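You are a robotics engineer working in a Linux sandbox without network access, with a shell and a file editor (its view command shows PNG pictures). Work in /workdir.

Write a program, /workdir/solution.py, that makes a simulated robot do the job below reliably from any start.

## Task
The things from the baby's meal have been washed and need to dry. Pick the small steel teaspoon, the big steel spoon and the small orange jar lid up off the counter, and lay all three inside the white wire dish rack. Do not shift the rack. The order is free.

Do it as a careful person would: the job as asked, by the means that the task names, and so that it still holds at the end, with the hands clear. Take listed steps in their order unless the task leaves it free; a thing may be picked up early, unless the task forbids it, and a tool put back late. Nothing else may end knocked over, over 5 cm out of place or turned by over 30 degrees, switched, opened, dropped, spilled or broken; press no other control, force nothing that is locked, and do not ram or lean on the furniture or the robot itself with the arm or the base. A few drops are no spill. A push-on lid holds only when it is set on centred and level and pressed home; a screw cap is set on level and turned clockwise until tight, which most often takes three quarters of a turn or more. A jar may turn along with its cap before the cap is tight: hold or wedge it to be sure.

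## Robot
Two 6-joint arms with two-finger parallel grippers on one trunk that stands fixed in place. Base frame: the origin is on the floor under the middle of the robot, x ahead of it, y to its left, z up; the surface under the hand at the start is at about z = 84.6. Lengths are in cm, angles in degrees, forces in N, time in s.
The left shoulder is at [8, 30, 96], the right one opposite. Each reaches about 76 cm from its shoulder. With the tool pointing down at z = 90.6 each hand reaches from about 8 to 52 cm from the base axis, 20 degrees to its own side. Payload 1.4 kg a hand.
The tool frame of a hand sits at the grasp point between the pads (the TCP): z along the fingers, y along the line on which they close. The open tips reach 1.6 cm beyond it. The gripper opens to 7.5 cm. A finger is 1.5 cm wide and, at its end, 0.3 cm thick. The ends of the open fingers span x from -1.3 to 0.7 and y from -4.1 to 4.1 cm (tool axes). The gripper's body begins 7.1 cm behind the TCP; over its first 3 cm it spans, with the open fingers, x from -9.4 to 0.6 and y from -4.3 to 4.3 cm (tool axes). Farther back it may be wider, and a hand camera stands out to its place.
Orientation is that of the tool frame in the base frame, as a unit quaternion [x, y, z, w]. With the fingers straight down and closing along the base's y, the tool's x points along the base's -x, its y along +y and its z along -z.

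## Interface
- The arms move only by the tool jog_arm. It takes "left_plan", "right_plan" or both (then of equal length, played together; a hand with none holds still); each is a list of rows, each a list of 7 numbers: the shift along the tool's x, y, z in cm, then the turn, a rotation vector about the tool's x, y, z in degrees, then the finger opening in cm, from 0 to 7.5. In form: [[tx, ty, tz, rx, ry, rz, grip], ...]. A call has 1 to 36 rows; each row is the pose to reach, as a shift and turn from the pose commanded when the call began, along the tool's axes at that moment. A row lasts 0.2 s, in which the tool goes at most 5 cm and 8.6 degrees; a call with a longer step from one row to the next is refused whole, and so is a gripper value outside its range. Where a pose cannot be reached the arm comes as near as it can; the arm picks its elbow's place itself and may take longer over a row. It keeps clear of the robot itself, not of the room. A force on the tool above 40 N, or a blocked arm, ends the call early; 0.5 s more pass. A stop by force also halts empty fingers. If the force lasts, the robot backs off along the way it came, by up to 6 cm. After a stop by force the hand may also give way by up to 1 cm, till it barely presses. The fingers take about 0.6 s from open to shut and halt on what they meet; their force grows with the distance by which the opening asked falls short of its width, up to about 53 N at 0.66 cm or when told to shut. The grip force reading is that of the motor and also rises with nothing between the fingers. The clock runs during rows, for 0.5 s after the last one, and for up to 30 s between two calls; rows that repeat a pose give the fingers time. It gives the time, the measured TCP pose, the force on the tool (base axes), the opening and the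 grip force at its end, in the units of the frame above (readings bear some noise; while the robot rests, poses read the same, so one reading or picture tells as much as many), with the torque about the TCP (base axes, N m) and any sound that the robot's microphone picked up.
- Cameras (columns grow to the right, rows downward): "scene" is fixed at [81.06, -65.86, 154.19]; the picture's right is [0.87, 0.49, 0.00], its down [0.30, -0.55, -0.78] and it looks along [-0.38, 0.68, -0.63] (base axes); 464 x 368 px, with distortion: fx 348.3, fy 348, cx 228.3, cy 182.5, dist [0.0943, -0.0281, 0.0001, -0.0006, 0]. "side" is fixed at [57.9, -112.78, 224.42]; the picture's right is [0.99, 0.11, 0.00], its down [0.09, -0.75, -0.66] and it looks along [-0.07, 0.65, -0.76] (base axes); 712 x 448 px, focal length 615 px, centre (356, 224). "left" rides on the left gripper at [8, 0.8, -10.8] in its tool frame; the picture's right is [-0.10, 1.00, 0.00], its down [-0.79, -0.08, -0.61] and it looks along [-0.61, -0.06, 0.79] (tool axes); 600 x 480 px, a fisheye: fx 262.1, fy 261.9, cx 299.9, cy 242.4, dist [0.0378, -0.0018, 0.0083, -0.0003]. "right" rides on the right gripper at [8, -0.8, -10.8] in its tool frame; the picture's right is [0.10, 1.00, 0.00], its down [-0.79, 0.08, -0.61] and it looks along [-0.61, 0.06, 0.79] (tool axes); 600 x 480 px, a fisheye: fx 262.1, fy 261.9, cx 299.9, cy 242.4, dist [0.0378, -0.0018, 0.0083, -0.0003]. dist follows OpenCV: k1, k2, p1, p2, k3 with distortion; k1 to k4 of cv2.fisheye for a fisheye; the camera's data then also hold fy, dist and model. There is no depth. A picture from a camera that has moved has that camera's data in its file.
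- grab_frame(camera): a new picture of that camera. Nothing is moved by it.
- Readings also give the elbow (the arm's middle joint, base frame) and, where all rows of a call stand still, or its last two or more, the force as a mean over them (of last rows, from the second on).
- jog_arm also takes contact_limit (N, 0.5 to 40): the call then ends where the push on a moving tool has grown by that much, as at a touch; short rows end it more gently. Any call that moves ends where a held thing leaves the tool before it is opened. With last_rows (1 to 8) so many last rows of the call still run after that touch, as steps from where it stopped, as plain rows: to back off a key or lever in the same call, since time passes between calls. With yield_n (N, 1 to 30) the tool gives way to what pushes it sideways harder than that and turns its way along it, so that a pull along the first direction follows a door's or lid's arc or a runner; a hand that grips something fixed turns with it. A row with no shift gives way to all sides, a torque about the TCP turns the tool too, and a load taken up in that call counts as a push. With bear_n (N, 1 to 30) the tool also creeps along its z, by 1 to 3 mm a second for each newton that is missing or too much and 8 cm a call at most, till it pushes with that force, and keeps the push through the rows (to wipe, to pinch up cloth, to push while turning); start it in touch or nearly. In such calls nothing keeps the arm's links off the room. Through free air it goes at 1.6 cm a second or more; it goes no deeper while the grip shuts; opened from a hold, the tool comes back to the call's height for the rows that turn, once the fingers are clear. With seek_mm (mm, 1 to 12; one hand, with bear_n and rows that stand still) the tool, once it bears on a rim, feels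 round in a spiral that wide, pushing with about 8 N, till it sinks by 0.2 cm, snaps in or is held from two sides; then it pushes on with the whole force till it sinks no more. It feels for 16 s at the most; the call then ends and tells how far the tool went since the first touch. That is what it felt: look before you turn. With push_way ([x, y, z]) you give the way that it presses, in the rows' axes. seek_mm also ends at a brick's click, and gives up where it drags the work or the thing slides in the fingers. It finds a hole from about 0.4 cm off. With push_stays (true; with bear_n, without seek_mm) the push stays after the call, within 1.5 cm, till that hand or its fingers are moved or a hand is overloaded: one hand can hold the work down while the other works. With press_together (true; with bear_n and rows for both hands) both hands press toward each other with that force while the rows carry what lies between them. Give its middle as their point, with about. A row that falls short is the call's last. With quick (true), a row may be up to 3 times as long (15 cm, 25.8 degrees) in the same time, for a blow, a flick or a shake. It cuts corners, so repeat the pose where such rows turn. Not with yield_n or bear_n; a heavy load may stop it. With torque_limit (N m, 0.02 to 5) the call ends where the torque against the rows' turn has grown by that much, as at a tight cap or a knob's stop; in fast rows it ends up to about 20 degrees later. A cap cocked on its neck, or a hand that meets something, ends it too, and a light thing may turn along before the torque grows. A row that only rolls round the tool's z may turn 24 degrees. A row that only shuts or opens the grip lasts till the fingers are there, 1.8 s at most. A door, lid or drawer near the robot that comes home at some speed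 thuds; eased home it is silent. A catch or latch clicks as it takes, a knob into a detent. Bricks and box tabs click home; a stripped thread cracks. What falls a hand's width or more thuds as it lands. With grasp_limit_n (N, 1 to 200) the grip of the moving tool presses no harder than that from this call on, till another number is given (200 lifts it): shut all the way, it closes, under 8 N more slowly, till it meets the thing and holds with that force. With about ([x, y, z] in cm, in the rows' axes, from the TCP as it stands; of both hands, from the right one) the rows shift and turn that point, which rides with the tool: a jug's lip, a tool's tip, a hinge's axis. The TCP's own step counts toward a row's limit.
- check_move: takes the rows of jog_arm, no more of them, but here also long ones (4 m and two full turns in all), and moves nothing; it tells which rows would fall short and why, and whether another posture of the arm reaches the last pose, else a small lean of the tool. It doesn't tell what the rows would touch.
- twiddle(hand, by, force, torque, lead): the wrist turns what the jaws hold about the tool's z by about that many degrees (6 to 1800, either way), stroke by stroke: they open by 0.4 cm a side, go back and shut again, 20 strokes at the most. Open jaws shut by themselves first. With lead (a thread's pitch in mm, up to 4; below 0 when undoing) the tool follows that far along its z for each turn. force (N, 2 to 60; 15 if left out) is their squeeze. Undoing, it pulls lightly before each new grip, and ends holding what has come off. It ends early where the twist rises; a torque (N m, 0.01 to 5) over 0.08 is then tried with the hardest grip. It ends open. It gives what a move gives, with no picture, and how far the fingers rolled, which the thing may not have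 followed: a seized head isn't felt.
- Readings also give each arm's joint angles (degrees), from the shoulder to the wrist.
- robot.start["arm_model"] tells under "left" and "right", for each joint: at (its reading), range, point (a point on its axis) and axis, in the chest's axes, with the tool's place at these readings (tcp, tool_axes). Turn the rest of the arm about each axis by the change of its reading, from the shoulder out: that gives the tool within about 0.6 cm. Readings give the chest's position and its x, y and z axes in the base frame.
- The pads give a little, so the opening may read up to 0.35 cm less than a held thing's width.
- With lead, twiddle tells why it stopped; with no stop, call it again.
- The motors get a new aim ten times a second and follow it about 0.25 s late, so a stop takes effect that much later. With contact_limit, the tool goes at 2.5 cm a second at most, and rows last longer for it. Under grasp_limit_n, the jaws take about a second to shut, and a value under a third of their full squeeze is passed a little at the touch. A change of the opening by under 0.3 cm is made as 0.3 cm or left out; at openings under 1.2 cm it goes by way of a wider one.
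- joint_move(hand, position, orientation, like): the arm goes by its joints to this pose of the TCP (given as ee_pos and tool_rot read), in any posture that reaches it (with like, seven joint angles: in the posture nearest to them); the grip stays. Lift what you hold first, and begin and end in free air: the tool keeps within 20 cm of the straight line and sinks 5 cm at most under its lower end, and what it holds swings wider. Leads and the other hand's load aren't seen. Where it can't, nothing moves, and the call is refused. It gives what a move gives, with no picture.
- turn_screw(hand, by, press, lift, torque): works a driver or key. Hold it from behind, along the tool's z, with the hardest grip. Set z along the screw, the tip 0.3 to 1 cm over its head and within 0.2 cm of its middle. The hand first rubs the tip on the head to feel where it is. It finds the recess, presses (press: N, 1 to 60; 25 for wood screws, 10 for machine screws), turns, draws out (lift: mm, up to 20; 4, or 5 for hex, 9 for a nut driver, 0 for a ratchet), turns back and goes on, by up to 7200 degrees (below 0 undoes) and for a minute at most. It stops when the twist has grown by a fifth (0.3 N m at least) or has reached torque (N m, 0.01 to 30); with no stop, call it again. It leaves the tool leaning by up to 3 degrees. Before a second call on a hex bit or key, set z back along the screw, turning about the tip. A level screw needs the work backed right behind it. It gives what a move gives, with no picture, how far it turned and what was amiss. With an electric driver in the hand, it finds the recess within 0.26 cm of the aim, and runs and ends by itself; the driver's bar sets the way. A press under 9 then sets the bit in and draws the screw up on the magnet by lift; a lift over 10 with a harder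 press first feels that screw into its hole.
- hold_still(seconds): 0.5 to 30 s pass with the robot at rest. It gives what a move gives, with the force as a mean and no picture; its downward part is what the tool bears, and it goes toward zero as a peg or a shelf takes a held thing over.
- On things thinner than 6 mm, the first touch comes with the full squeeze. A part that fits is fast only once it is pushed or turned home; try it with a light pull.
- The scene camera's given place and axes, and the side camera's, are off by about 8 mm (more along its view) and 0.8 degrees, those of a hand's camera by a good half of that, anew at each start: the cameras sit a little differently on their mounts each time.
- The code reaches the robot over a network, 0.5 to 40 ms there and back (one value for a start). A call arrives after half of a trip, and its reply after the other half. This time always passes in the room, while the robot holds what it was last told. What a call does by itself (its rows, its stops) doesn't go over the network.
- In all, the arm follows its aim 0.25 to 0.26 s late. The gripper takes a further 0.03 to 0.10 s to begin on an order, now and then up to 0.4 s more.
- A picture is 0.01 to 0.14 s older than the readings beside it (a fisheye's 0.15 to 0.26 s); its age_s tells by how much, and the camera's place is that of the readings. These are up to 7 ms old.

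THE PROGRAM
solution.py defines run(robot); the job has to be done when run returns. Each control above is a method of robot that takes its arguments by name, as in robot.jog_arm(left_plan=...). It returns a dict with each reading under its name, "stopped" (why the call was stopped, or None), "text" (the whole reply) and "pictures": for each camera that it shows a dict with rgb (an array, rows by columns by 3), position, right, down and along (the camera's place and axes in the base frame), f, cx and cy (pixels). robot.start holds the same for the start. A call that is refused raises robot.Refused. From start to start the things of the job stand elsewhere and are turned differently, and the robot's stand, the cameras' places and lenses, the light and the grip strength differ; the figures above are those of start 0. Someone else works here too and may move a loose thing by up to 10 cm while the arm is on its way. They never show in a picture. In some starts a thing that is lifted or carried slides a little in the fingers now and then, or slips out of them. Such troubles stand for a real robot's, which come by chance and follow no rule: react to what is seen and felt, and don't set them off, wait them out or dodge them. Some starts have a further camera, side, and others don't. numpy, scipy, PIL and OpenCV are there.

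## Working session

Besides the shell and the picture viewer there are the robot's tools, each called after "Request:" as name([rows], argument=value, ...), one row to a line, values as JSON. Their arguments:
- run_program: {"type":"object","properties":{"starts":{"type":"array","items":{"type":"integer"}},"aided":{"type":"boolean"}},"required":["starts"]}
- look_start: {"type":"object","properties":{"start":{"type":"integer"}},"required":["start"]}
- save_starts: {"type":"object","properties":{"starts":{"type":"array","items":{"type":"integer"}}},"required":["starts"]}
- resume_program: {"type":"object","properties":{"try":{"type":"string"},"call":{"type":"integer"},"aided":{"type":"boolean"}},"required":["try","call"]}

Start 0 reads:
time_s: 0.0
left_ee_pos: [30.61, 30.06, 88.47]
left_tool_rot: [0.003, 1.0, 0.003, 0.002]
left_force: [0.1, -0.2, 0.6]
left_torque: [0.01, -0.02, 0.01]
left_gripper_width: 7.5
left_grasp_force: 0.0
left_joint angles: [0.1, 7.9, 0.0, 118.3, 53.6, 90.3, -0.3]
left_elbow: [11.6, 30.01, 122.21]
right_ee_pos: [39.71, -29.75, 88.44]
right_tool_rot: [-0.005, 1.0, 0.004, 0.001]
right_force: [-0.7, 0.0, -0.2]
right_torque: [0.02, -0.06, -0.02]
right_gripper_width: 7.5
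right_grasp_force: 0.0
right_joint angles: [0.3, 26.8, 0.0, 93.4, 59.8, 89.6, -0.3]
right_elbow: [19.91, -29.91, 119.59]
chest position: [-0.02, 0.0, 95.98]
chest axes: [[1.0, 0.0, 0.0], [0.0, 1.0, 0.0], [0.0, 0.0, 1.0]]
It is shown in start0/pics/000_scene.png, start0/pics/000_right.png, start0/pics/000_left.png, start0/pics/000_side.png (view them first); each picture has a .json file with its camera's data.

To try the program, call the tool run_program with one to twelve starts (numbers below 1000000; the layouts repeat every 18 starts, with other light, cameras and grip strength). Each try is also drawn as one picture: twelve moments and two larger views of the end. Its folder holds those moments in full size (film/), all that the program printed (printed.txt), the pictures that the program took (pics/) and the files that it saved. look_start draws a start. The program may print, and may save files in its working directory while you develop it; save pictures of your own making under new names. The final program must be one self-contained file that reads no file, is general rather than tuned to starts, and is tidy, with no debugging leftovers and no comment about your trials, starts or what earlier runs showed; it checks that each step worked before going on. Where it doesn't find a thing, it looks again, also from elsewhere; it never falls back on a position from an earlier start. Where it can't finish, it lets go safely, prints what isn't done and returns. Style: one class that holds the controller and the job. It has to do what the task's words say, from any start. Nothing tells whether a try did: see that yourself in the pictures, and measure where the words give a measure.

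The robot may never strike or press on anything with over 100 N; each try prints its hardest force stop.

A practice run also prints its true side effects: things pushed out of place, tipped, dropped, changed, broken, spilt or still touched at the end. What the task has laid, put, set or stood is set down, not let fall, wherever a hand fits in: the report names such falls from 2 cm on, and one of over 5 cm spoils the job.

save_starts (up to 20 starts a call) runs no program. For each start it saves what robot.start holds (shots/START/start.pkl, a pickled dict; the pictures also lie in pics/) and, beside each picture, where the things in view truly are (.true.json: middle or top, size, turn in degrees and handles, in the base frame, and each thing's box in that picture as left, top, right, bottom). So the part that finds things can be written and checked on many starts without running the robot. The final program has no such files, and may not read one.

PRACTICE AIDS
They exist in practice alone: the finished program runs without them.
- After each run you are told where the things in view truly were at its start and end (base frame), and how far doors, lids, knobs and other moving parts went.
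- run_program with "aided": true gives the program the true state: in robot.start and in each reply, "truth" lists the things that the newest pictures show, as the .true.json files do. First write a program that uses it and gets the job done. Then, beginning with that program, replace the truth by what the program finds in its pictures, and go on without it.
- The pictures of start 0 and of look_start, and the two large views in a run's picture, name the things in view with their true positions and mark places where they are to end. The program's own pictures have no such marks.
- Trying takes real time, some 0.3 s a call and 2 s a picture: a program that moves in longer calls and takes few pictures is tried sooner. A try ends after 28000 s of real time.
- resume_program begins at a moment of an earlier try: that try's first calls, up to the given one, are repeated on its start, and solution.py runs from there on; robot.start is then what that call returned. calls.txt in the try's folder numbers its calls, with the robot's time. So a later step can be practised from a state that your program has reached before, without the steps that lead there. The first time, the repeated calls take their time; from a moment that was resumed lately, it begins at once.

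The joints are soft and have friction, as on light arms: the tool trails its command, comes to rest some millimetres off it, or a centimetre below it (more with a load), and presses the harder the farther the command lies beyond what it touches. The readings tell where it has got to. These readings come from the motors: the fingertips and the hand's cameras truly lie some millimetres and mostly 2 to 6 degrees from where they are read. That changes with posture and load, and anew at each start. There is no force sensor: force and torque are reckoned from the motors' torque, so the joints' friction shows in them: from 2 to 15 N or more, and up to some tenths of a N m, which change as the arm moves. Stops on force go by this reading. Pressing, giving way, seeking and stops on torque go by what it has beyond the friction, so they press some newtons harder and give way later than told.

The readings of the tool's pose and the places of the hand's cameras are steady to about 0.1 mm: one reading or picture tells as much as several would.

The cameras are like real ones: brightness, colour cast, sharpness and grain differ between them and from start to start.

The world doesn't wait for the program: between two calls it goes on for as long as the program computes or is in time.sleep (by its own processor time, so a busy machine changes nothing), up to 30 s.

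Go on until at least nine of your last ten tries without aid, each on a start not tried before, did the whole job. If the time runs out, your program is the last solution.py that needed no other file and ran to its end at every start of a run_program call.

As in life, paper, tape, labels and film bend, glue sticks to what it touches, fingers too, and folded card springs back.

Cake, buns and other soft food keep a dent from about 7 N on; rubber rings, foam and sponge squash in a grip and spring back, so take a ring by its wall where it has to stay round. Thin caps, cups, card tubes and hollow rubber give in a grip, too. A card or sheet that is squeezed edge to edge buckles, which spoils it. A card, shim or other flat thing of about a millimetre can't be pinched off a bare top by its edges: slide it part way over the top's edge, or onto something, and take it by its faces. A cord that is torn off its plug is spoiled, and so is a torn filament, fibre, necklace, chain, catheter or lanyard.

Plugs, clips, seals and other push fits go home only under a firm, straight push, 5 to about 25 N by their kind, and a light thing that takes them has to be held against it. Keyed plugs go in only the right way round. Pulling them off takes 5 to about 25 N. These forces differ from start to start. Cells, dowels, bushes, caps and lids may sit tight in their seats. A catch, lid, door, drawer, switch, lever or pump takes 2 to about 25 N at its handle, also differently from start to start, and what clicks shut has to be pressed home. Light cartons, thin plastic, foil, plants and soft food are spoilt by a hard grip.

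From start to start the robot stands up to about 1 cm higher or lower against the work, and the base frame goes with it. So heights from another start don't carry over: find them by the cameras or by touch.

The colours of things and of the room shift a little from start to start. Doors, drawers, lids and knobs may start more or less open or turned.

```bash
cd /workdir; ls -laR . | head -50; cat start0/pics/*.json; nproc; free -g; python3 -c "import cv2, scipy, numpy; print(cv2.__version__, scipy.__version__, numpy.__version__)"; pip list 2>/dev/null
```

```text
.:
total 16
drwxr-xr-x  4 agent agent 4096 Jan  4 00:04 .
drwxr-xr-x 22 root  root  4096 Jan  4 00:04 ..
drwxr-xr-x  2 agent agent 4096 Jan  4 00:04 pics
drwxr-xr-x  3 agent agent 4096 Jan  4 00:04 start0

./pics:
total 8
drwxr-xr-x 2 agent agent 4096 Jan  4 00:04 .
drwxr-xr-x 4 agent agent 4096 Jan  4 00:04 ..

./start0:
total 12
drwxr-xr-x 3 agent agent 4096 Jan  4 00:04 .
drwxr-xr-x 4 agent agent 4096 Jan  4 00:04 ..
drwxr-xr-x 2 agent agent 4096 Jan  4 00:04 pics

./start0/pics:
total 1492
drwxr-xr-x 2 agent agent   4096 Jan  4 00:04 .
drwxr-xr-x 3 agent agent   4096 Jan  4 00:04 ..
-rw-r--r-- 1 agent agent    272 Jan  1  1970 000_left.json
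-rw-r--r-- 1 agent agent 393602 Jan  1  1970 000_left.png
-rw-r--r-- 1 agent agent    271 Jan  1  1970 000_right.json
-rw-r--r-- 1 agent agent 317461 Jan  1  1970 000_right.png
-rw-r--r-- 1 agent agent    274 Jan  1  1970 000_scene.json
-rw-r--r-- 1 agent agent 292958 Jan  1  1970 000_scene.png
-rw-r--r-- 1 agent agent    196 Jan  1  1970 000_side.json
-rw-r--r-- 1 agent agent 487461 Jan  1  1970 000_side.png
{"position": [22.48, 30.75, 99.26], "right": [0.103, 0.9947, 0.0064], "down": [0.7845, -0.0851, 0.6142], "along": [0.6114, -0.0582, -0.7891], "f": 262.1, "cx": 299.9, "cy": 242.4, "fy": 261.9, "dist": [0.0378, -0.0018, 0.0083, -0.0003], "model": "fisheye", "age_s": 0.208}{"position": [31.63, -30.69, 99.3], "right": [-0.1093, 0.994, 0.0069], "down": [0.7857, 0.0822, 0.6131], "along": [0.6089, 0.0725, -0.7899], "f": 262.1, "cx": 299.9, "cy": 242.4, "fy": 261.9, "dist": [0.0378, -0.0018, 0.0083, -0.0003], "model": "fisheye", "age_s": 0.241}{"position": [81.06, -65.86, 154.19], "right": [0.8738, 0.4863, 0.0], "down": [0.3043, -0.5466, -0.7801], "along": [-0.3794, 0.6817, -0.6256], "f": 348.3, "cx": 228.3, "cy": 182.5, "fy": 348.0, "dist": [0.0943, -0.0281, 0.0001, -0.0006, 0], "model": "radial", "age_s": 0.09}{"position": [57.9, -112.78, 224.42], "right": [0.9936, 0.1133, 0.0], "down": [0.0856, -0.7504, -0.6555], "along": [-0.0743, 0.6513, -0.7552], "f": 615.4, "cx": 356.0, "cy": 224.0, "age_s": 0.087}2
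               total        used        free      shared  buff/cache   available
Mem:               3           0           3           0           0           3
Swap:              0           0           0
4.12.0 1.16.1 2.3.5
```

View /workdir/start0/pics/000_scene.png

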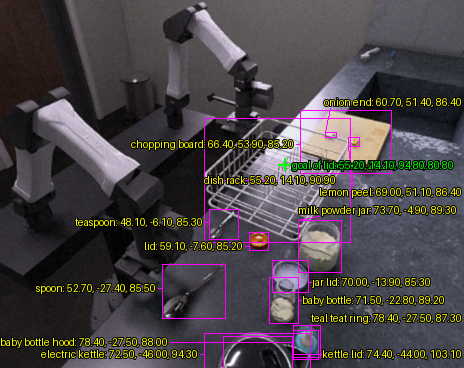

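View /workdir/start0/pics/000_right.png

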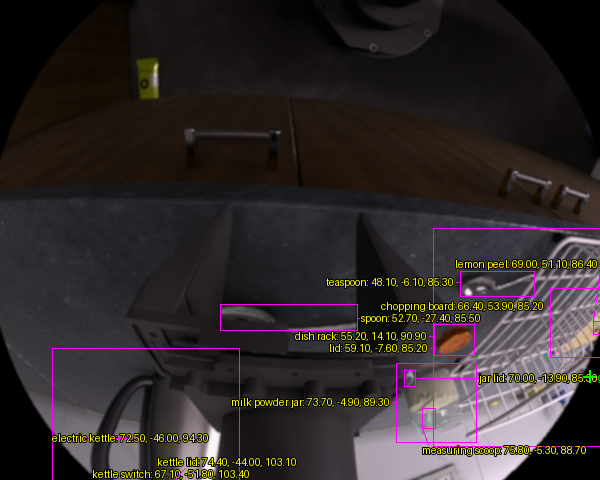

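View /workdir/start0/pics/000_left.png

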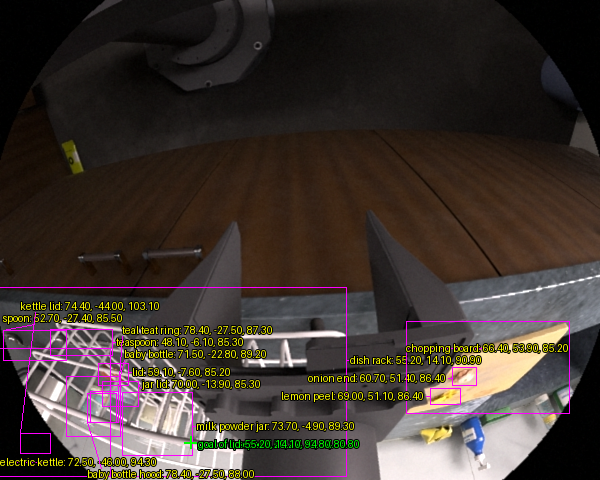

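View /workdir/start0/pics/000_side.png

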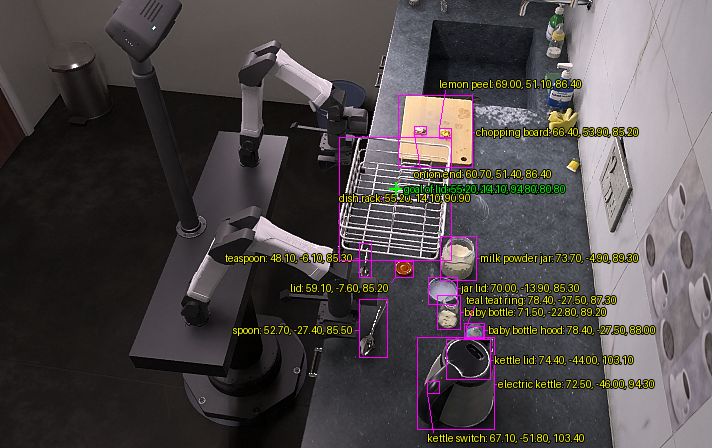

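Request:
save_starts(starts=[0,1,2,3,4,5,6,7,8,9,10,11,12,13,14,15,16,17,18,19])

```text
shots/0: start.pkl, pics/000_scene.true.json, pics/000_right.true.json, pics/000_left.true.json, pics/000_side.true.json
shots/1: start.pkl, pics/000_scene.true.json, pics/000_right.true.json, pics/000_left.true.json, pics/000_side.true.json
shots/2: start.pkl, pics/000_scene.true.json, pics/000_right.true.json, pics/000_left.true.json, pics/000_side.true.json
shots/3: start.pkl, pics/000_scene.true.json, pics/000_right.true.json, pics/000_left.true.json, pics/000_side.true.json
shots/4: start.pkl, pics/000_scene.true.json, pics/000_right.true.json, pics/000_left.true.json, pics/000_side.true.json
shots/5: start.pkl, pics/000_scene.true.json, pics/000_right.true.json, pics/000_left.true.json, pics/000_side.true.json
shots/6: start.pkl, pics/000_scene.true.json, pics/000_right.true.json, pics/000_left.true.json, pics/000_side.true.json
shots/7: start.pkl, pics/000_scene.true.json, pics/000_right.true.json, pics/000_left.true.json, pics/000_side.true.json
shots/8: start.pkl, pics/000_scene.true.json, pics/000_right.true.json, pics/000_left.true.json, pics/000_side.true.json
shots/9: start.pkl, pics/000_scene.true.json, pics/000_right.true.json, pics/000_left.true.json, pics/000_side.true.json
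shots/10: start.pkl, pics/000_scene.true.json, pics/000_right.true.json, pics/000_left.true.json, pics/000_side.true.json
shots/11: start.pkl, pics/000_scene.true.json, pics/000_right.true.json, pics/000_left.true.json, pics/000_side.true.json
shots/12: start.pkl, pics/000_scene.true.json, pics/000_right.true.json, pics/000_left.true.json, pics/000_side.true.json
shots/13: start.pkl, pics/000_scene.true.json, pics/000_right.true.json, pics/000_left.true.json, pics/000_side.true.json
shots/14: start.pkl, pics/000_scene.true.json, pics/000_right.true.json, pics/000_left.true.json, pics/000_side.true.json
shots/15: start.pkl, pics/000_scene.true.json, pics/000_right.true.json, pics/000_left.true.json, pics/000_side.true.json
shots/16: start.pkl, pics/000_scene.true.json, pics/000_right.true.json, pics/000_left.true.json, pics/000_side.true.json
shots/17: start.pkl, pics/000_scene.true.json, pics/000_right.true.json, pics/000_left.true.json, pics/000_side.true.json
shots/18: start.pkl, pics/000_scene.true.json, pics/000_right.true.json, pics/000_left.true.json, pics/000_side.true.json
shots/19: start.pkl, pics/000_scene.true.json, pics/000_right.true.json, pics/000_left.true.json, pics/000_side.true.json
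```

```bash
cd /workdir; ls -R shots/0 shots/1; cat shots/0/pics/000_scene.true.json; python3 -c "
import pickle
s=pickle.load(open('shots/0/start.pkl','rb'))
for k,v in s.items():
    if k=='pictures':
        for c,p in v.items(): print(c,{a:(b if a!='rgb' else b.shape) for a,b in p.items()})
    else: print(k,repr(v))
"
```

```text
shots/0:
pics
start.pkl

shots/0/pics:
000_left.json
000_left.png
000_left.true.json
000_right.json
000_right.png
000_right.true.json
000_scene.json
000_scene.png
000_scene.true.json
000_side.json
000_side.png
000_side.true.json

shots/1:
pics
start.pkl

shots/1/pics:
000_left.json
000_left.png
000_left.true.json
000_right.json
000_right.png
000_right.true.json
000_scene.json
000_scene.png
000_scene.true.json
000_side.json
000_side.png
000_side.true.json
{"time_s": 0.0, "things": [{"name": "teaspoon", "centre": [48.1, -6.1, 85.3], "size": [14.0, 2.9, 1.4], "yaw": -92.0, "tilt": 0, "foot_top_z": [84.6, 86.0], "handles": [[48.2, -4.2, 85.3]], "box": [209, 209, 238, 239]}, {"name": "dish rack", "centre": [55.2, 14.1, 90.9], "size": [38.0, 29.0, 12.5], "yaw": -92.0, "tilt": 0, "foot_top_z": [84.6, 97.1], "box": [204, 118, 350, 242]}, {"name": "spoon", "centre": [52.7, -27.4, 85.5], "size": [18.9, 3.9, 1.8], "yaw": -103.0, "tilt": 0, "foot_top_z": [84.6, 86.4], "handles": [[53.2, -24.9, 85.5]], "box": [162, 264, 225, 318]}, {"name": "lid", "centre": [59.1, -7.6, 85.2], "size": [5.1, 5.1, 1.2], "yaw": -92.0, "tilt": 0, "foot_top_z": [84.6, 85.8], "box": [249, 232, 268, 250]}, {"name": "baby bottle", "centre": [71.5, -22.8, 89.2], "size": [5.3, 5.3, 9.2], "yaw": -117.0, "tilt": 0, "foot_top_z": [84.6, 93.8], "box": [269, 277, 298, 323]}, {"name": "jar lid", "centre": [70.0, -13.9, 85.3], "size": [8.2, 8.2, 1.4], "yaw": -92.0, "tilt": 180, "foot_top_z":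 [84.6, 86.0], "box": [272, 260, 308, 292]}, {"name": "electric kettle", "centre": [72.5, -46.0, 94.3], "size": [22.0, 16.4, 19.3], "yaw": -133.0, "tilt": 0, "foot_top_z": [84.6, 103.9], "handles": [[65.9, -53.0, 95.1]], "box": [204, 333, 310, 373]}, {"name": "onion end", "centre": [60.7, 51.4, 86.4], "size": [4.0, 3.8, 1.2], "yaw": -22.0, "tilt": 0, "foot_top_z": [85.8, 87.0], "box": [325, 132, 336, 137]}, {"name": "kettle switch", "centre": [67.1, -51.8, 103.4], "handles": [[66.4, -52.5, 103.4]], "moves": "turns", "axis": [0.73, -0.69, 0.0], "pivot": [68.1, -50.7, 103.9], "now": 0.0, "shut_open": [0.0, 12.0]}, {"name": "baby bottle hood", "centre": [78.4, -27.5, 88.0], "size": [5.2, 5.0, 5.0], "yaw": -72.0, "tilt": 0, "foot_top_z": [85.5, 90.5], "box": [293, 325, 320, 357]}, {"name": "teal teat ring", "centre": [78.4, -27.5, 87.3], "size": [4.6, 4.6, 5.4], "yaw": -72.0, "tilt": 0, "foot_top_z": [84.6, 90.0], "box": [293, 330, 318, 359]}, {"name": "kettle lid", "centre": [74.4, -44.0, 103.1], "moves": "turns", "axis": [0.73, -0.69, 0.0], "pivot": [71.8, -46.7, 103.2], "now": -0.0, "shut_open": [0.0, 80.0], "box": [223, 336, 292, 373]}, {"name": "milk powder jar", "centre": [73.7, -4.9, 89.3], "size": [9.1, 9.1, 9.4], "yaw": -92.0, "tilt": 0, "foot_top_z": [84.6, 94.0], "box": [298, 220, 341, 272]}, {"name": "measuring scoop", "centre": [75.8, -5.3, 88.7], "size": [7.9, 2.6, 1.8], "yaw": 177.0, "tilt": 62, "foot_top_z": [84.8, 92.6], "handles": [[76.2, -5.3, 91.2]]}, {"name": "chopping board", "centre": [66.4, 53.9, 85.2], "size": [34.0, 24.0, 1.2], "yaw": -91.0, "tilt": 0, "foot_top_z": [84.6, 85.8], "box": [300, 110, 391, 173]}, {"name": "lemon peel", "centre": [69.0, 51.1, 86.4], "size": [5.5, 3.4, 1.2], "yaw": -67.0, "tilt": 0, "foot_top_z": [85.8, 87.0], "box": [348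, 137, 359, 146]}]}stopped None
text 'time_s: 0.0\nleft_ee_pos: [30.61, 30.06, 88.47]\nleft_tool_rot: [0.003, 1.0, 0.003, 0.002]\nleft_force: [0.1, -0.2, 0.6]\nleft_torque: [0.01, -0.02, 0.01]\nleft_gripper_width: 7.5\nleft_grasp_force: 0.0\nleft_joint angles: [0.1, 7.9, 0.0, 118.3, 53.6, 90.3, -0.3]\nleft_elbow: [11.6, 30.01, 122.21]\nright_ee_pos: [39.71, -29.75, 88.44]\nright_tool_rot: [-0.005, 1.0, 0.004, 0.001]\nright_force: [-0.7, 0.0, -0.2]\nright_torque: [0.02, -0.06, -0.02]\nright_gripper_width: 7.5\nright_grasp_force: 0.0\nright_joint angles: [0.3, 26.8, 0.0, 93.4, 59.8, 89.6, -0.3]\nright_elbow: [19.91, -29.91, 119.59]\nchest position: [-0.02, 0.0, 95.98]\nchest axes: [[1.0, 0.0, 0.0], [0.0, 1.0, 0.0], [0.0, 0.0, 1.0]]'
time_s 0.0
left_ee_pos [30.61, 30.06, 88.47]
left_tool_rot [0.003, 1.0, 0.003, 0.002]
left_force [0.1, -0.2, 0.6]
left_torque [0.01, -0.02, 0.01]
left_gripper_width 7.5
left_grasp_force 0.0
left_joint angles [0.1, 7.9, 0.0, 118.3, 53.6, 90.3, -0.3]
left_elbow [11.6, 30.01, 122.21]
right_ee_pos [39.71, -29.75, 88.44]
right_tool_rot [-0.005, 1.0, 0.004, 0.001]
right_force [-0.7, 0.0, -0.2]
right_torque [0.02, -0.06, -0.02]
right_gripper_width 7.5
right_grasp_force 0.0
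right_joint angles [0.3, 26.8, 0.0, 93.4, 59.8, 89.6, -0.3]
right_elbow [19.91, -29.91, 119.59]
chest position [-0.02, 0.0, 95.98]
chest axes [[1.0, 0.0, 0.0], [0.0, 1.0, 0.0], [0.0, 0.0, 1.0]]
scene {'position': array([ 81.06, -65.86, 154.19]), 'right': array([0.8738, 0.4863, 0.    ]), 'down': array([ 0.3043, -0.5466, -0.7801]), 'along': array([-0.3794,  0.6817, -0.6256]), 'f': 348.3, 'cx': 228.3, 'cy': 182.5, 'fy': 348.0, 'dist': array([ 0.0943, -0.0281,  0.0001, -0.0006,  0.    ]), 'model': 'radial', 'age_s': 0.09, 'rgb': (368, 464, 3)}
right {'position': array([ 31.63, -30.69,  99.3 ]), 'right': array([-0.1093,  0.994 ,  0.0069]), 'down': array([0.7857, 0.0822, 0.6131]), 'along': array([ 0.6089,  0.0725, -0.7899]), 'f': 262.1, 'cx': 299.9, 'cy': 242.4, 'fy': 261.9, 'dist': array([ 0.0378, -0.0018,  0.0083, -0.0003]), 'model': 'fisheye', 'age_s': 0.241, 'rgb': (480, 600, 3)}
left {'position': array([22.48, 30.75, 99.26]), 'right': array([0.103 , 0.9947, 0.0064]), 'down': array([ 0.7845, -0.0851,  0.6142]), 'along': array([ 0.6114, -0.0582, -0.7891]), 'f': 262.1, 'cx': 299.9, 'cy': 242.4, 'fy': 261.9, 'dist': array([ 0.0378, -0.0018,  0.0083, -0.0003]), 'model': 'fisheye', 'age_s': 0.208, 'rgb': (480, 600, 3)}
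side {'position': array([  57.9 , -112.78,  224.42]), 'right': array([0.9936, 0.1133, 0.    ]), 'down': array([ 0.0856, -0.7504, -0.6555]), 'along': array([-0.0743,  0.6513, -0.7552]), 'f': 615.4, 'cx': 356.0, 'cy': 224.0, 'age_s': 0.087, 'rgb': (448, 712, 3)}
arm_model {'left': {'at': [0.1, 7.85, 0.0, 118.33, 53.6, 90.3, -0.28], 'range': [[-148.0, 173.0], [-88.0, 118.0], [0.0, 0.0], [2.0, 175.0], [-88.0, 88.0], [2.0, 178.0], [-118.0, 118.0]], 'point': [[6.0, 30.0, -4.09], [8.0, 29.99, 0.0], [8.0, 29.99, 0.0], [11.61, 29.99, 26.15], [34.92, 29.95, 16.53], [38.9, 29.94, 9.15], [34.97, 29.97, 5.6]], 'axis': [[0.0, 0.0, -1.0], [0.0017, 1.0, 0.0], [0.0, 0.0, 0.0], [0.0017, 1.0, 0.0], [0.0017, 1.0, 0.0], [1.0, -0.0017, 0.0037], [-0.0037, -0.0053, 1.0]], 'slides': [False, False, False, False, False, False, False], 'tcp': [30.61, 30.07, -7.52], 'tool_axes': [[-1.0, 0.0066, -0.0037], [0.0065, 1.0, 0.0053], [0.0037, 0.0053, -1.0]]}, 'right': {'at': [0.28, 26.77, 0.0, 93.39, 59.8, 89.64, -0.35], 'range': [[-148.0, 173.0], [-88.0, 118.0], [0.0, 0.0], [2.0, 175.0], [-88.0, 88.0], [2.0, 178.0], [-118.0, 118.0]], 'point': [[6.0, -30.0, -4.09], [8.0, -29.99, 0.0], [8.0, -29.99, 0.0], [19.89, -29.93, 23.57], [44.09, -29.81, 16.45], [48.04, -29.8, 9.06], [44.1, -29.79, 5.52]], 'axis': [[0.0, 0.0, 1.0], [-0.0048, 1.0, 0.0], [0.0, 0.0, 0.0], [-0.0048, 1.0, 0.0], [-0.0048, 1.0, 0.0], [-1.0, -0.0048, -0.0009], [0.0008, 0.0062, -1.0]], 'slides': [False, False, False, False, False, False, False], 'tcp': [39.71, -29.76, -7.58], 'tool_axes': [[-0.9999, -0.0109, -0.0009], [-0.0109, 0.9999, 0.0062], [0.0008, 0.0062, -1.0]]}}
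```

```bash
cd /workdir; mkdir -p dev; cat > dev/lay.py <<'E'
import pickle,json,numpy as np,cv2,glob,sys
def truth(i):
    T={}
    for f in glob.glob(f'shots/{i}/pics/*.true.json'):
        for t in json.load(open(f))['things']: T[t['name']]=t
    return T
if __name__=='__main__':
  for i in range(20):
    s=pickle.load(open(f'shots/{i}/start.pkl','rb'));T=truth(i)
    print(i,list(s['pictures']),s['left_ee_pos'],s['right_ee_pos'],'scene',s['pictures']['scene']['position'],s['pictures']['scene']['rgb'].shape,s['pictures']['scene']['f'])
    for n in ['teaspoon','spoon','lid','dish rack']:
        t=T.get(n)
        print('    ',n,t and (t['centre'],t['size'],t['yaw'],t['tilt'],t['foot_top_z'],t.get('handles')))
    print('     others',[(n,t['centre'][:2]) for n,t in T.items() if n not in ['teaspoon','spoon','lid','dish rack']])
  ims=[]
  for i in range(20):
    s=pickle.load(open(f'shots/{i}/start.pkl','rb'))
    im=cv2.resize(s['pictures']['scene']['rgb'][...,::-1],(464,368));cv2.putText(im,str(i),(5,20),0,0.7,(0,255,0),2);ims.append(im)
  for k in range(0,18,6):
    cv2.imwrite(f'dev/m{k//6}.png',np.vstack([np.hstack(ims[k:k+3]),np.hstack(ims[k+3:k+6])]))
E
python3 dev/lay.py
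```

```text
0 ['scene', 'right', 'left', 'side'] [30.61, 30.06, 88.47] [39.71, -29.75, 88.44] scene [ 81.06 -65.86 154.19] (368, 464, 3) 348.3
     teaspoon ([48.1, -6.1, 85.3], [14.0, 2.9, 1.4], -92.0, 0, [84.6, 86.0], [[48.2, -4.2, 85.3]])
     spoon ([52.7, -27.4, 85.5], [18.9, 3.9, 1.8], -103.0, 0, [84.6, 86.4], [[53.2, -24.9, 85.5]])
     lid ([59.1, -7.6, 85.2], [5.1, 5.1, 1.2], -92.0, 0, [84.6, 85.8], None)
     dish rack ([55.2, 14.1, 90.9], [38.0, 29.0, 12.5], -92.0, 0, [84.6, 97.1], None)
     others [('baby bottle', [71.5, -22.8]), ('jar lid', [70.0, -13.9]), ('electric kettle', [72.5, -46.0]), ('onion end', [60.7, 51.4]), ('kettle switch', [67.1, -51.8]), ('baby bottle hood', [78.4, -27.5]), ('teal teat ring', [78.4, -27.5]), ('kettle lid', [74.4, -44.0]), ('milk powder jar', [73.7, -4.9]), ('measuring scoop', [75.8, -5.3]), ('chopping board', [66.4, 53.9]), ('lemon peel', [69.0, 51.1])]
1 ['scene', 'right', 'left', 'side'] [30.07, 24.36, 88.57] [30.28, -30.01, 88.42] scene [ 93.1  -26.63 170.05] (368, 464, 3) 412.4
     teaspoon ([46.8, -4.3, 85.2], [14.0, 2.9, 1.4], -93.0, 0, [84.5, 85.9], [[46.9, -2.4, 85.2]])
     spoon ([47.9, -20.6, 85.4], [18.9, 3.9, 1.8], -151.0, 0, [84.5, 86.3], [[50.2, -19.3, 85.4]])
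     lid ([57.8, -5.9, 85.1], [5.1, 5.1, 1.2], -93.0, 0, [84.5, 85.7], None)
     dish rack ([54.3, 15.8, 90.8], [38.0, 29.0, 12.5], -93.0, 0, [84.5, 97.0], None)
     others [('baby bottle', [70.0, -21.3]), ('onion end', [60.3, 53.0]), ('jar lid', [68.6, -12.4]), ('kettle switch', [65.0, -50.2]), ('electric kettle', [70.6, -44.5])]
2 ['scene', 'right', 'left', 'side'] [30.62, 30.22, 88.46] [39.67, -30.16, 88.43] scene [ 40.21 -55.88 171.57] (368, 464, 3) 348.6
     teaspoon ([50.2, -6.6, 86.6], [14.0, 2.9, 1.4], 18.0, 0, [85.9, 87.3], [[48.4, -7.2, 86.5]])
     spoon ([53.3, -23.1, 86.8], [18.9, 3.9, 1.8], 54.0, 0, [85.9, 87.6], [[51.8, -25.2, 86.7]])
     lid ([61.8, -4.7, 86.5], [5.1, 5.1, 1.2], -95.0, 0, [85.9, 87.1], None)
     dish rack ([59.1, 17.1, 92.1], [38.0, 29.0, 12.5], -95.0, 0, [85.9, 98.4], None)
     others [('baby bottle', [73.4, -20.6]), ('electric kettle', [73.1, -43.8]), ('kettle switch', [67.3, -49.3]), ('jar lid', [72.4, -11.6]), ('teal teat ring', [80.0, -25.7]), ('kettle lid', [75.1, -42.0]), ('baby bottle hood', [80.0, -25.7]), ('onion end', [66.7, 54.1]), ('narrow cupboard door', [41.8, -42.5])]
3 ['scene', 'right', 'left', 'side'] [23.81, 46.11, 103.42] [39.74, -29.71, 88.41] scene [ 83.49 -43.58 164.3 ] (368, 464, 3) 354.7
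     teaspoon ([44.1, -8.9, 84.9], [14.0, 2.9, 1.4], 12.0, 2, [84.1, 85.8], [[42.2, -9.4, 84.9]])
     spoon ([50.5, -19.1, 85.2], [18.9, 3.9, 1.8], -149.0, 0, [84.3, 86.1], [[52.8, -17.8, 85.1]])
     lid ([57.4, -3.0, 84.9], [5.1, 5.1, 1.2], -87.0, 0, [84.3, 85.5], None)
     dish rack ([51.5, 18.2, 90.5], [38.0, 29.0, 12.5], -87.0, 0, [84.3, 96.8], None)
     others [('baby bottle', [71.3, -17.0]), ('onion end', [53.4, 55.8]), ('jar lid', [68.9, -8.3]), ('electric kettle', [74.4, -40.0]), ('kettle switch', [69.5, -46.3]), ('baby bottle hood', [78.5, -21.1]), ('teal teat ring', [78.5, -21.1]), ('kettle lid', [76.2, -37.8]), ('chopping board', [58.9, 58.8]), ('plastic cup', [56.0, -35.7]), ('lemon peel', [61.7, 56.3]), ('milk powder jar', [71.7, 1.0])]
4 ['scene', 'right', 'left', 'side'] [23.73, 46.18, 103.4] [39.73, -30.29, 88.48] scene [ 95.02 -40.01 163.07] (368, 464, 3) 371.0
     teaspoon ([45.0, 1.0, 86.6], [14.0, 2.9, 1.4], -88.0, 0, [85.9, 87.3], [[44.9, 3.0, 86.6]])
     spoon ([51.7, -19.8, 86.8], [18.9, 3.9, 1.8], 109.0, 0, [85.9, 87.7], [[52.5, -22.3, 86.8]])
     lid ([56.0, 0.5, 86.5], [5.1, 5.1, 1.2], -88.0, 0, [85.9, 87.1], None)
     dish rack ([50.4, 21.8, 92.2], [38.0, 29.0, 12.5], -88.0, 0, [85.9, 98.4], None)
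     others [('electric kettle', [72.5, -36.7]), ('baby bottle', [69.7, -13.7]), ('kettle switch', [67.6, -42.9]), ('onion end', [52.9, 59.4]), ('jar lid', [67.4, -4.9]), ('kettle lid', [74.3, -34.6]), ('teal teat ring', [76.9, -17.8]), ('baby bottle hood', [76.9, -17.8]), ('chopping board', [58.3, 62.3]), ('lemon peel', [61.1, 59.7]), ('narrow cupboard door', [41.3, -39.6])]
5 ['scene', 'right', 'left', 'side'] [29.31, 37.59, 88.42] [39.88, -29.84, 88.45] scene [ 95.72 -11.02 177.24] (368, 464, 3) 485.2
     teaspoon ([43.3, -2.9, 85.8], [14.0, 2.9, 1.4], 176.0, 0, [85.1, 86.5], [[45.3, -3.0, 85.8]])
     spoon ([46.6, -26.6, 86.0], [18.9, 3.9, 1.8], 129.0, 0, [85.1, 86.9], [[48.3, -28.7, 86.0]])
     lid ([56.2, -2.9, 85.7], [5.1, 5.1, 1.2], -94.0, 0, [85.1, 86.3], None)
     dish rack ([52.8, 18.9, 91.4], [38.0, 29.0, 12.5], -94.0, 0, [85.1, 97.6], None)
     others [('baby bottle', [68.2, -18.4]), ('electric kettle', [68.7, -41.6]), ('kettle switch', [63.1, -47.3]), ('jar lid', [66.9, -9.5]), ('onion end', [59.2, 56.0]), ('kettle lid', [70.6, -39.7]), ('baby bottle hood', [75.0, -23.3]), ('teal teat ring', [75.0, -23.3]), ('chopping board', [64.9, 58.3]), ('lemon peel', [67.5, 55.5]), ('milk powder jar', [70.8, -0.6]), ('measuring scoop', [72.9, -1.0])]
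6 ['scene', 'right', 'left', 'side'] [29.82, 24.43, 88.39] [39.72, -30.05, 88.39] scene [ 49.53 -56.75 166.54] (368, 464, 3) 372.7
     teaspoon ([47.9, -3.2, 86.1], [14.0, 2.9, 1.4], -158.0, 0, [85.4, 86.8], [[49.7, -2.5, 86.1]])
     spoon ([49.7, -14.7, 86.3], [18.9, 3.9, 1.8], -30.0, 0, [85.4, 87.2], [[47.4, -13.4, 86.3]])
     lid ([59.7, 1.9, 86.0], [5.1, 5.1, 1.2], -89.0, 0, [85.4, 86.6], None)
     dish rack ([54.5, 23.3, 91.7], [38.0, 29.0, 12.5], -89.0, 0, [85.4, 97.9], None)
     others [('kettle switch', [70.2, -41.7]), ('electric kettle', [75.3, -35.6]), ('baby bottle', [73.0, -12.6]), ('kettle lid', [77.1, -33.6]), ('jar lid', [70.9, -3.8]), ('baby bottle hood', [80.1, -16.9]), ('teal teat ring', [80.1, -16.9]), ('narrow cupboard door', [44.1, -37.9])]
7 ['scene', 'right', 'left', 'side'] [23.75, 46.11, 103.41] [39.95, -29.79, 88.58] scene [ 99.65  -4.77 180.06] (368, 464, 3) 475.0
     teaspoon ([56.0, -6.3, 86.3], [14.0, 2.9, 1.4], 7.0, 0, [85.6, 87.0], [[54.1, -6.6, 86.3]])
     spoon ([53.9, -20.7, 86.5], [18.9, 3.9, 1.8], -128.0, 0, [85.6, 87.3], [[55.5, -18.7, 86.4]])
     lid ([61.8, 1.2, 86.2], [5.1, 5.1, 1.2], -84.0, 0, [85.6, 86.8], None)
     dish rack ([54.7, 22.1, 91.8], [38.0, 29.0, 12.5], -84.0, 0, [85.6, 98.1], None)
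     others [('onion end', [54.7, 59.8]), ('baby bottle', [76.4, -12.0]), ('kettle switch', [76.2, -41.3]), ('electric kettle', [80.7, -34.7]), ('jar lid', [73.5, -3.4]), ('chopping board', [60.0, 63.1]), ('narrow cupboard door', [49.8, -39.8]), ('lemon peel', [62.9, 60.7])]
8 ['scene', 'right', 'left', 'side'] [37.49, 40.84, 89.18] [39.44, -30.08, 88.48] scene [ 92.67 -22.92 182.24] (368, 464, 3) 480.6
     teaspoon ([40.3, -14.3, 86.2], [14.0, 2.9, 1.4], -161.0, 0, [85.5, 87.0], [[42.2, -13.6, 86.2]])
     spoon ([47.1, -34.6, 86.4], [18.9, 3.9, 1.8], 73.0, 0, [85.5, 87.3], [[46.3, -37.2, 86.4]])
     lid ([53.7, -9.0, 86.1], [5.1, 5.1, 1.2], -94.0, 0, [85.5, 86.7], None)
     dish rack ([50.6, 12.8, 91.8], [38.0, 29.0, 12.5], -94.0, 0, [85.5, 98.0], None)
     others [('onion end', [57.4, 49.9]), ('baby bottle', [65.6, -24.6]), ('chopping board', [63.2, 52.2]), ('jar lid', [64.4, -15.7]), ('lemon peel', [65.7, 49.3]), ('electric kettle', [65.7, -47.8]), ('baby bottle hood', [72.3, -29.6]), ('teal teat ring', [72.3, -29.6]), ('kettle switch', [60.0, -53.4]), ('kettle lid', [67.7, -45.9]), ('milk powder jar', [68.4, -6.9]), ('measuring scoop', [70.4, -7.3])]
9 ['scene', 'right', 'left', 'side'] [23.79, 46.13, 103.4] [39.73, -30.05, 88.43] scene [ 64.42 -43.64 174.44] (368, 464, 3) 360.9
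     teaspoon ([43.2, -7.8, 86.1], [14.0, 2.9, 1.4], 163.0, 0, [85.4, 86.8], [[45.1, -8.3, 86.1]])
     spoon ([47.0, -18.9, 86.3], [18.9, 3.9, 1.8], -150.0, 0, [85.4, 87.2], [[49.2, -17.6, 86.2]])
     lid ([56.6, -3.9, 86.0], [5.1, 5.1, 1.2], -89.0, 0, [85.4, 86.6], None)
     dish rack ([51.4, 17.5, 91.6], [38.0, 29.0, 12.5], -89.0, 0, [85.4, 97.9], None)
     others [('baby bottle', [70.0, -18.3]), ('electric kettle', [72.4, -41.4]), ('jar lid', [67.9, -9.5]), ('onion end', [54.5, 55.1]), ('kettle switch', [67.4, -47.5]), ('baby bottle hood', [77.2, -22.6]), ('teal teat ring', [77.2, -22.6]), ('kettle lid', [74.2, -39.3]), ('chopping board', [60.1, 57.9]), ('milk powder jar', [71.0, -0.3]), ('lemon peel', [62.8, 55.2]), ('measuring scoop', [73.1, -0.6])]
10 ['scene', 'right', 'left', 'side'] [37.74, 40.86, 88.6] [39.67, -29.72, 88.42] scene [104.11 -79.83 178.04] (368, 464, 3) 494.5
     teaspoon ([48.4, -10.4, 85.1], [14.0, 2.9, 1.4], -22.0, 0, [84.4, 85.8], [[46.6, -9.7, 85.1]])
     spoon ([50.1, -25.8, 85.3], [18.9, 3.9, 1.8], 131.0, 0, [84.4, 86.1], [[51.8, -27.8, 85.2]])
     lid ([59.0, -6.4, 85.0], [5.1, 5.1, 1.2], -89.0, 0, [84.4, 85.6], None)
     dish rack ([53.7, 14.9, 90.6], [38.0, 29.0, 12.5], -89.0, 0, [84.4, 96.9], None)
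     others [('onion end', [56.8, 52.5]), ('chopping board', [62.3, 55.3]), ('lemon peel', [65.1, 52.7]), ('baby bottle', [72.4, -20.8]), ('jar lid', [70.3, -12.0]), ('electric kettle', [74.9, -43.9]), ('kettle switch', [69.8, -50.0]), ('baby bottle hood', [79.6, -25.1]), ('teal teat ring', [79.6, -25.1]), ('kettle lid', [76.7, -41.8]), ('plastic cup', [56.6, -39.0]), ('milk powder jar', [73.4, -2.9])]
11 ['scene', 'right', 'left', 'side'] [23.59, 46.28, 103.44] [39.42, -30.01, 88.5] scene [ 98.36 -39.15 163.09] (368, 464, 3) 381.7
     teaspoon ([41.5, -9.4, 85.1], [14.0, 2.9, 1.4], -28.0, 18, [84.0, 86.3], [[39.8, -8.5, 85.1]])
     spoon ([48.3, -25.6, 85.3], [18.9, 3.9, 1.8], 122.0, 0, [84.5, 86.2], [[49.7, -27.8, 85.3]])
     lid ([55.1, -3.2, 85.1], [5.1, 5.1, 1.2], -85.0, 0, [84.5, 85.7], None)
     dish rack ([48.4, 17.8, 90.7], [38.0, 29.0, 12.5], -85.0, 0, [84.5, 97.0], None)
     others [('onion end', [49.2, 55.5]), ('baby bottle', [69.3, -16.7]), ('jar lid', [66.7, -8.1]), ('electric kettle', [73.2, -39.6]), ('kettle switch', [68.6, -46.0]), ('chopping board', [54.5, 58.7]), ('baby bottle hood', [76.7, -20.5]), ('teal teat ring', [76.7, -20.5]), ('kettle lid', [74.9, -37.4]), ('lemon peel', [57.4, 56.2]), ('milk powder jar', [69.2, 1.3]), ('measuring scoop', [71.3, 1.2])]
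12 ['scene', 'right', 'left', 'side'] [30.45, 30.26, 88.37] [39.72, -29.73, 87.45] scene [100.59 -38.43 164.68] (368, 464, 3) 397.8
     teaspoon ([50.2, -2.7, 85.7], [14.0, 2.9, 1.4], -91.0, 0, [84.9, 86.4], [[50.2, -0.8, 85.6]])
     spoon ([50.7, -25.7, 85.8], [18.9, 3.9, 1.8], -73.0, 0, [84.9, 86.7], [[49.9, -23.2, 85.8]])
     lid ([61.1, -4.0, 85.5], [5.1, 5.1, 1.2], -91.0, 0, [84.9, 86.1], None)
     dish rack ([56.8, 17.6, 91.2], [38.0, 29.0, 12.5], -91.0, 0, [85.0, 97.5], None)
     others [('baby bottle', [73.9, -18.9]), ('jar lid', [72.2, -10.0]), ('electric kettle', [75.3, -42.1]), ('kettle switch', [70.0, -48.0]), ('onion end', [61.5, 55.0]), ('plastic cup', [57.3, -36.4]), ('teal teat ring', [80.8, -23.5]), ('baby bottle hood', [80.8, -23.5]), ('kettle lid', [77.2, -40.1]), ('left middle cupboard door', [38.7, 34.1]), ('narrow cupboard door', [41.4, -43.1])]
13 ['scene', 'right', 'left', 'side'] [37.72, 40.79, 88.52] [39.86, -30.19, 88.48] scene [100.63  22.89 173.76] (368, 464, 3) 494.5
     teaspoon ([46.4, -10.9, 85.1], [14.0, 2.9, 1.4], -176.0, 0, [84.4, 85.8], [[48.3, -10.7, 85.1]])
     spoon ([47.8, -28.9, 85.3], [18.9, 3.9, 1.8], 70.0, 0, [84.4, 86.2], [[47.0, -31.4, 85.3]])
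     lid ([59.4, -6.5, 85.0], [5.1, 5.1, 1.2], -89.0, 0, [84.4, 85.6], None)
     dish rack ([54.2, 14.9, 90.7], [38.0, 29.0, 12.5], -89.0, 0, [84.4, 96.9], None)
     others [('onion end', [57.3, 52.5]), ('chopping board', [62.9, 55.3]), ('lemon peel', [65.6, 52.7]), ('baby bottle', [72.8, -20.9]), ('jar lid', [70.7, -12.1]), ('electric kettle', [75.3, -43.9]), ('kettle switch', [70.2, -50.1]), ('baby bottle hood', [80.0, -25.2]), ('teal teat ring', [80.0, -25.2]), ('kettle lid', [77.0, -41.9]), ('milk powder jar', [73.8, -2.9]), ('measuring scoop', [75.9, -3.2])]
14 ['scene', 'right', 'left', 'side'] [39.07, 22.29, 89.65] [39.78, -30.24, 88.43] scene [ 94.12 -32.17 165.25] (368, 464, 3) 401.8
     teaspoon ([43.5, -3.2, 84.8], [14.0, 2.9, 1.4], -90.0, 0, [84.1, 85.5], [[43.5, -1.2, 84.8]])
     spoon ([45.3, -22.9, 85.0], [18.9, 3.9, 1.8], -62.0, 0, [84.1, 85.9], [[44.0, -20.6, 85.0]])
     lid ([54.5, -4.2, 84.7], [5.1, 5.1, 1.2], -90.0, 0, [84.1, 85.3], None)
     dish rack ([49.8, 17.3, 90.4], [38.0, 29.0, 12.5], -90.0, 0, [84.1, 96.6], None)
     others [('baby bottle', [67.4, -19.0]), ('electric kettle', [69.2, -42.1]), ('jar lid', [65.6, -10.2]), ('kettle switch', [64.0, -48.1]), ('baby bottle hood', [74.5, -23.5]), ('teal teat ring', [74.5, -23.5]), ('kettle lid', [71.1, -40.1]), ('onion end', [54.0, 54.8]), ('milk powder jar', [69.0, -1.1]), ('measuring scoop', [71.1, -1.4]), ('lemon peel', [62.3, 54.7]), ('chopping board', [59.6, 57.4])]
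15 ['scene', 'right', 'left', 'side'] [23.66, 46.39, 103.45] [39.79, -30.28, 88.45] scene [ 78.54 -56.63 160.69] (368, 464, 3) 345.9
     teaspoon ([48.0, -5.0, 85.6], [14.0, 2.9, 1.4], 10.0, 1, [84.8, 86.3], [[46.1, -5.4, 85.5]])
     spoon ([55.1, -20.1, 85.8], [18.9, 3.9, 1.8], 126.0, 0, [84.9, 86.7], [[56.7, -22.3, 85.7]])
     lid ([61.1, -2.0, 85.5], [5.1, 5.1, 1.2], -84.0, 0, [84.9, 86.1], None)
     dish rack ([54.3, 19.0, 91.1], [38.0, 29.0, 12.5], -84.0, 0, [84.9, 97.4], None)
     others [('onion end', [54.6, 56.7]), ('baby bottle', [75.6, -15.3]), ('jar lid', [72.8, -6.7]), ('electric kettle', [79.7, -38.1]), ('kettle switch', [75.1, -44.6]), ('chopping board', [59.9, 59.9]), ('lemon peel', [62.9, 57.5]), ('kettle lid', [81.3, -35.9]), ('baby bottle hood', [83.0, -19.1]), ('teal teat ring', [83.0, -19.1])]
16 ['scene', 'right', 'left', 'side'] [30.61, 30.3, 88.43] [39.87, -30.05, 88.42] scene [ 85.11 -58.68 162.46] (368, 464, 3) 360.8
     teaspoon ([47.4, -12.1, 85.2], [14.0, 2.9, 1.4], 151.0, 0, [84.4, 85.9], [[49.1, -13.1, 85.1]])
     spoon ([50.8, -30.4, 85.3], [18.9, 3.9, 1.8], -88.0, 0, [84.4, 86.2], [[50.7, -27.7, 85.3]])
     lid ([60.7, -8.0, 85.0], [5.1, 5.1, 1.2], -95.0, 0, [84.4, 85.6], None)
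     dish rack ([57.7, 13.8, 90.7], [38.0, 29.0, 12.5], -95.0, 0, [84.5, 97.0], None)
     others [('baby bottle', [72.6, -23.7]), ('jar lid', [71.4, -14.7]), ('electric kettle', [72.6, -46.9]), ('kettle switch', [66.9, -52.5]), ('baby bottle hood', [79.2, -28.7]), ('teal teat ring', [79.2, -28.7]), ('onion end', [64.7, 50.9]), ('kettle lid', [74.6, -45.0]), ('milk powder jar', [75.4, -5.9]), ('measuring scoop', [77.5, -6.4])]
17 ['scene', 'right', 'left', 'side'] [30.64, 30.03, 88.44] [39.35, -29.75, 88.43] scene [ 74.92 -67.07 153.41] (368, 464, 3) 386.6
     teaspoon ([49.8, -7.3, 85.0], [14.0, 2.9, 1.4], -93.0, 0, [84.3, 85.7], [[49.9, -5.3, 85.0]])
     spoon ([55.5, -20.4, 85.2], [18.9, 3.9, 1.8], -178.0, 0, [84.3, 86.1], [[58.1, -20.3, 85.2]])
     lid ([60.7, -8.8, 84.9], [5.1, 5.1, 1.2], -93.0, 0, [84.3, 85.5], None)
     dish rack ([63.1, 17.1, 90.6], [38.0, 29.0, 12.5], 2.0, 0, [84.3, 96.8], None)
     others [('baby bottle', [73.0, -24.2]), ('jar lid', [71.6, -15.3]), ('onion end', [63.1, 50.1]), ('electric kettle', [73.7, -47.4]), ('kettle switch', [68.1, -53.1]), ('baby bottle hood', [79.8, -29.0]), ('teal teat ring', [79.8, -29.0]), ('kettle lid', [75.6, -45.5]), ('plastic cup', [55.8, -41.1]), ('milk powder jar', [75.4, -6.4]), ('measuring scoop', [77.4, -6.8]), ('tumbler', [56.1, -17.6])]
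18 ['scene', 'right', 'left', 'side'] [30.63, 29.78, 88.53] [39.73, -30.08, 88.46] scene [ 98.7  -18.01 174.17] (368, 464, 3) 470.4
     teaspoon ([48.1, -6.1, 84.9], [14.0, 2.9, 1.4], -92.0, 0, [84.2, 85.6], [[48.2, -4.2, 84.9]])
     spoon ([52.7, -27.4, 85.1], [18.9, 3.9, 1.8], -103.0, 0, [84.2, 86.0], [[53.2, -24.9, 85.1]])
     lid ([59.1, -7.6, 84.8], [5.1, 5.1, 1.2], -92.0, 0, [84.2, 85.4], None)
     dish rack ([55.2, 14.1, 90.5], [38.0, 29.0, 12.5], -92.0, 0, [84.2, 96.7], None)
     others [('baby bottle', [71.5, -22.8]), ('jar lid', [70.0, -13.9]), ('electric kettle', [72.5, -46.0]), ('onion end', [60.7, 51.4]), ('kettle switch', [67.1, -51.8]), ('baby bottle hood', [78.4, -27.5]), ('teal teat ring', [78.4, -27.5]), ('kettle lid', [74.4, -44.0]), ('milk powder jar', [73.7, -4.9]), ('measuring scoop', [75.8, -5.3]), ('chopping board', [66.4, 53.9]), ('lemon peel', [69.0, 51.1])]
19 ['scene', 'right', 'left', 'side'] [30.02, 24.52, 88.55] [39.38, -30.29, 88.43] scene [ 70.34 -39.45 173.84] (368, 464, 3) 360.3
     teaspoon ([46.8, -4.3, 84.8], [14.0, 2.9, 1.4], -93.0, 0, [84.1, 85.5], [[46.9, -2.4, 84.8]])
     spoon ([47.9, -20.6, 85.0], [18.9, 3.9, 1.8], -151.0, 0, [84.1, 85.9], [[50.2, -19.3, 84.9]])
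     lid ([57.8, -5.9, 84.7], [5.1, 5.1, 1.2], -93.0, 0, [84.1, 85.3], None)
     dish rack ([54.3, 15.8, 90.3], [38.0, 29.0, 12.5], -93.0, 0, [84.1, 96.6], None)
     others [('baby bottle', [70.0, -21.3]), ('electric kettle', [70.6, -44.5]), ('jar lid', [68.6, -12.4]), ('kettle switch', [65.0, -50.2]), ('baby bottle hood', [76.8, -26.1]), ('teal teat ring', [76.8, -26.1]), ('kettle lid', [72.5, -42.6]), ('onion end', [60.3, 53.0]), ('milk powder jar', [72.4, -3.5]), ('measuring scoop', [74.5, -3.9])]
```

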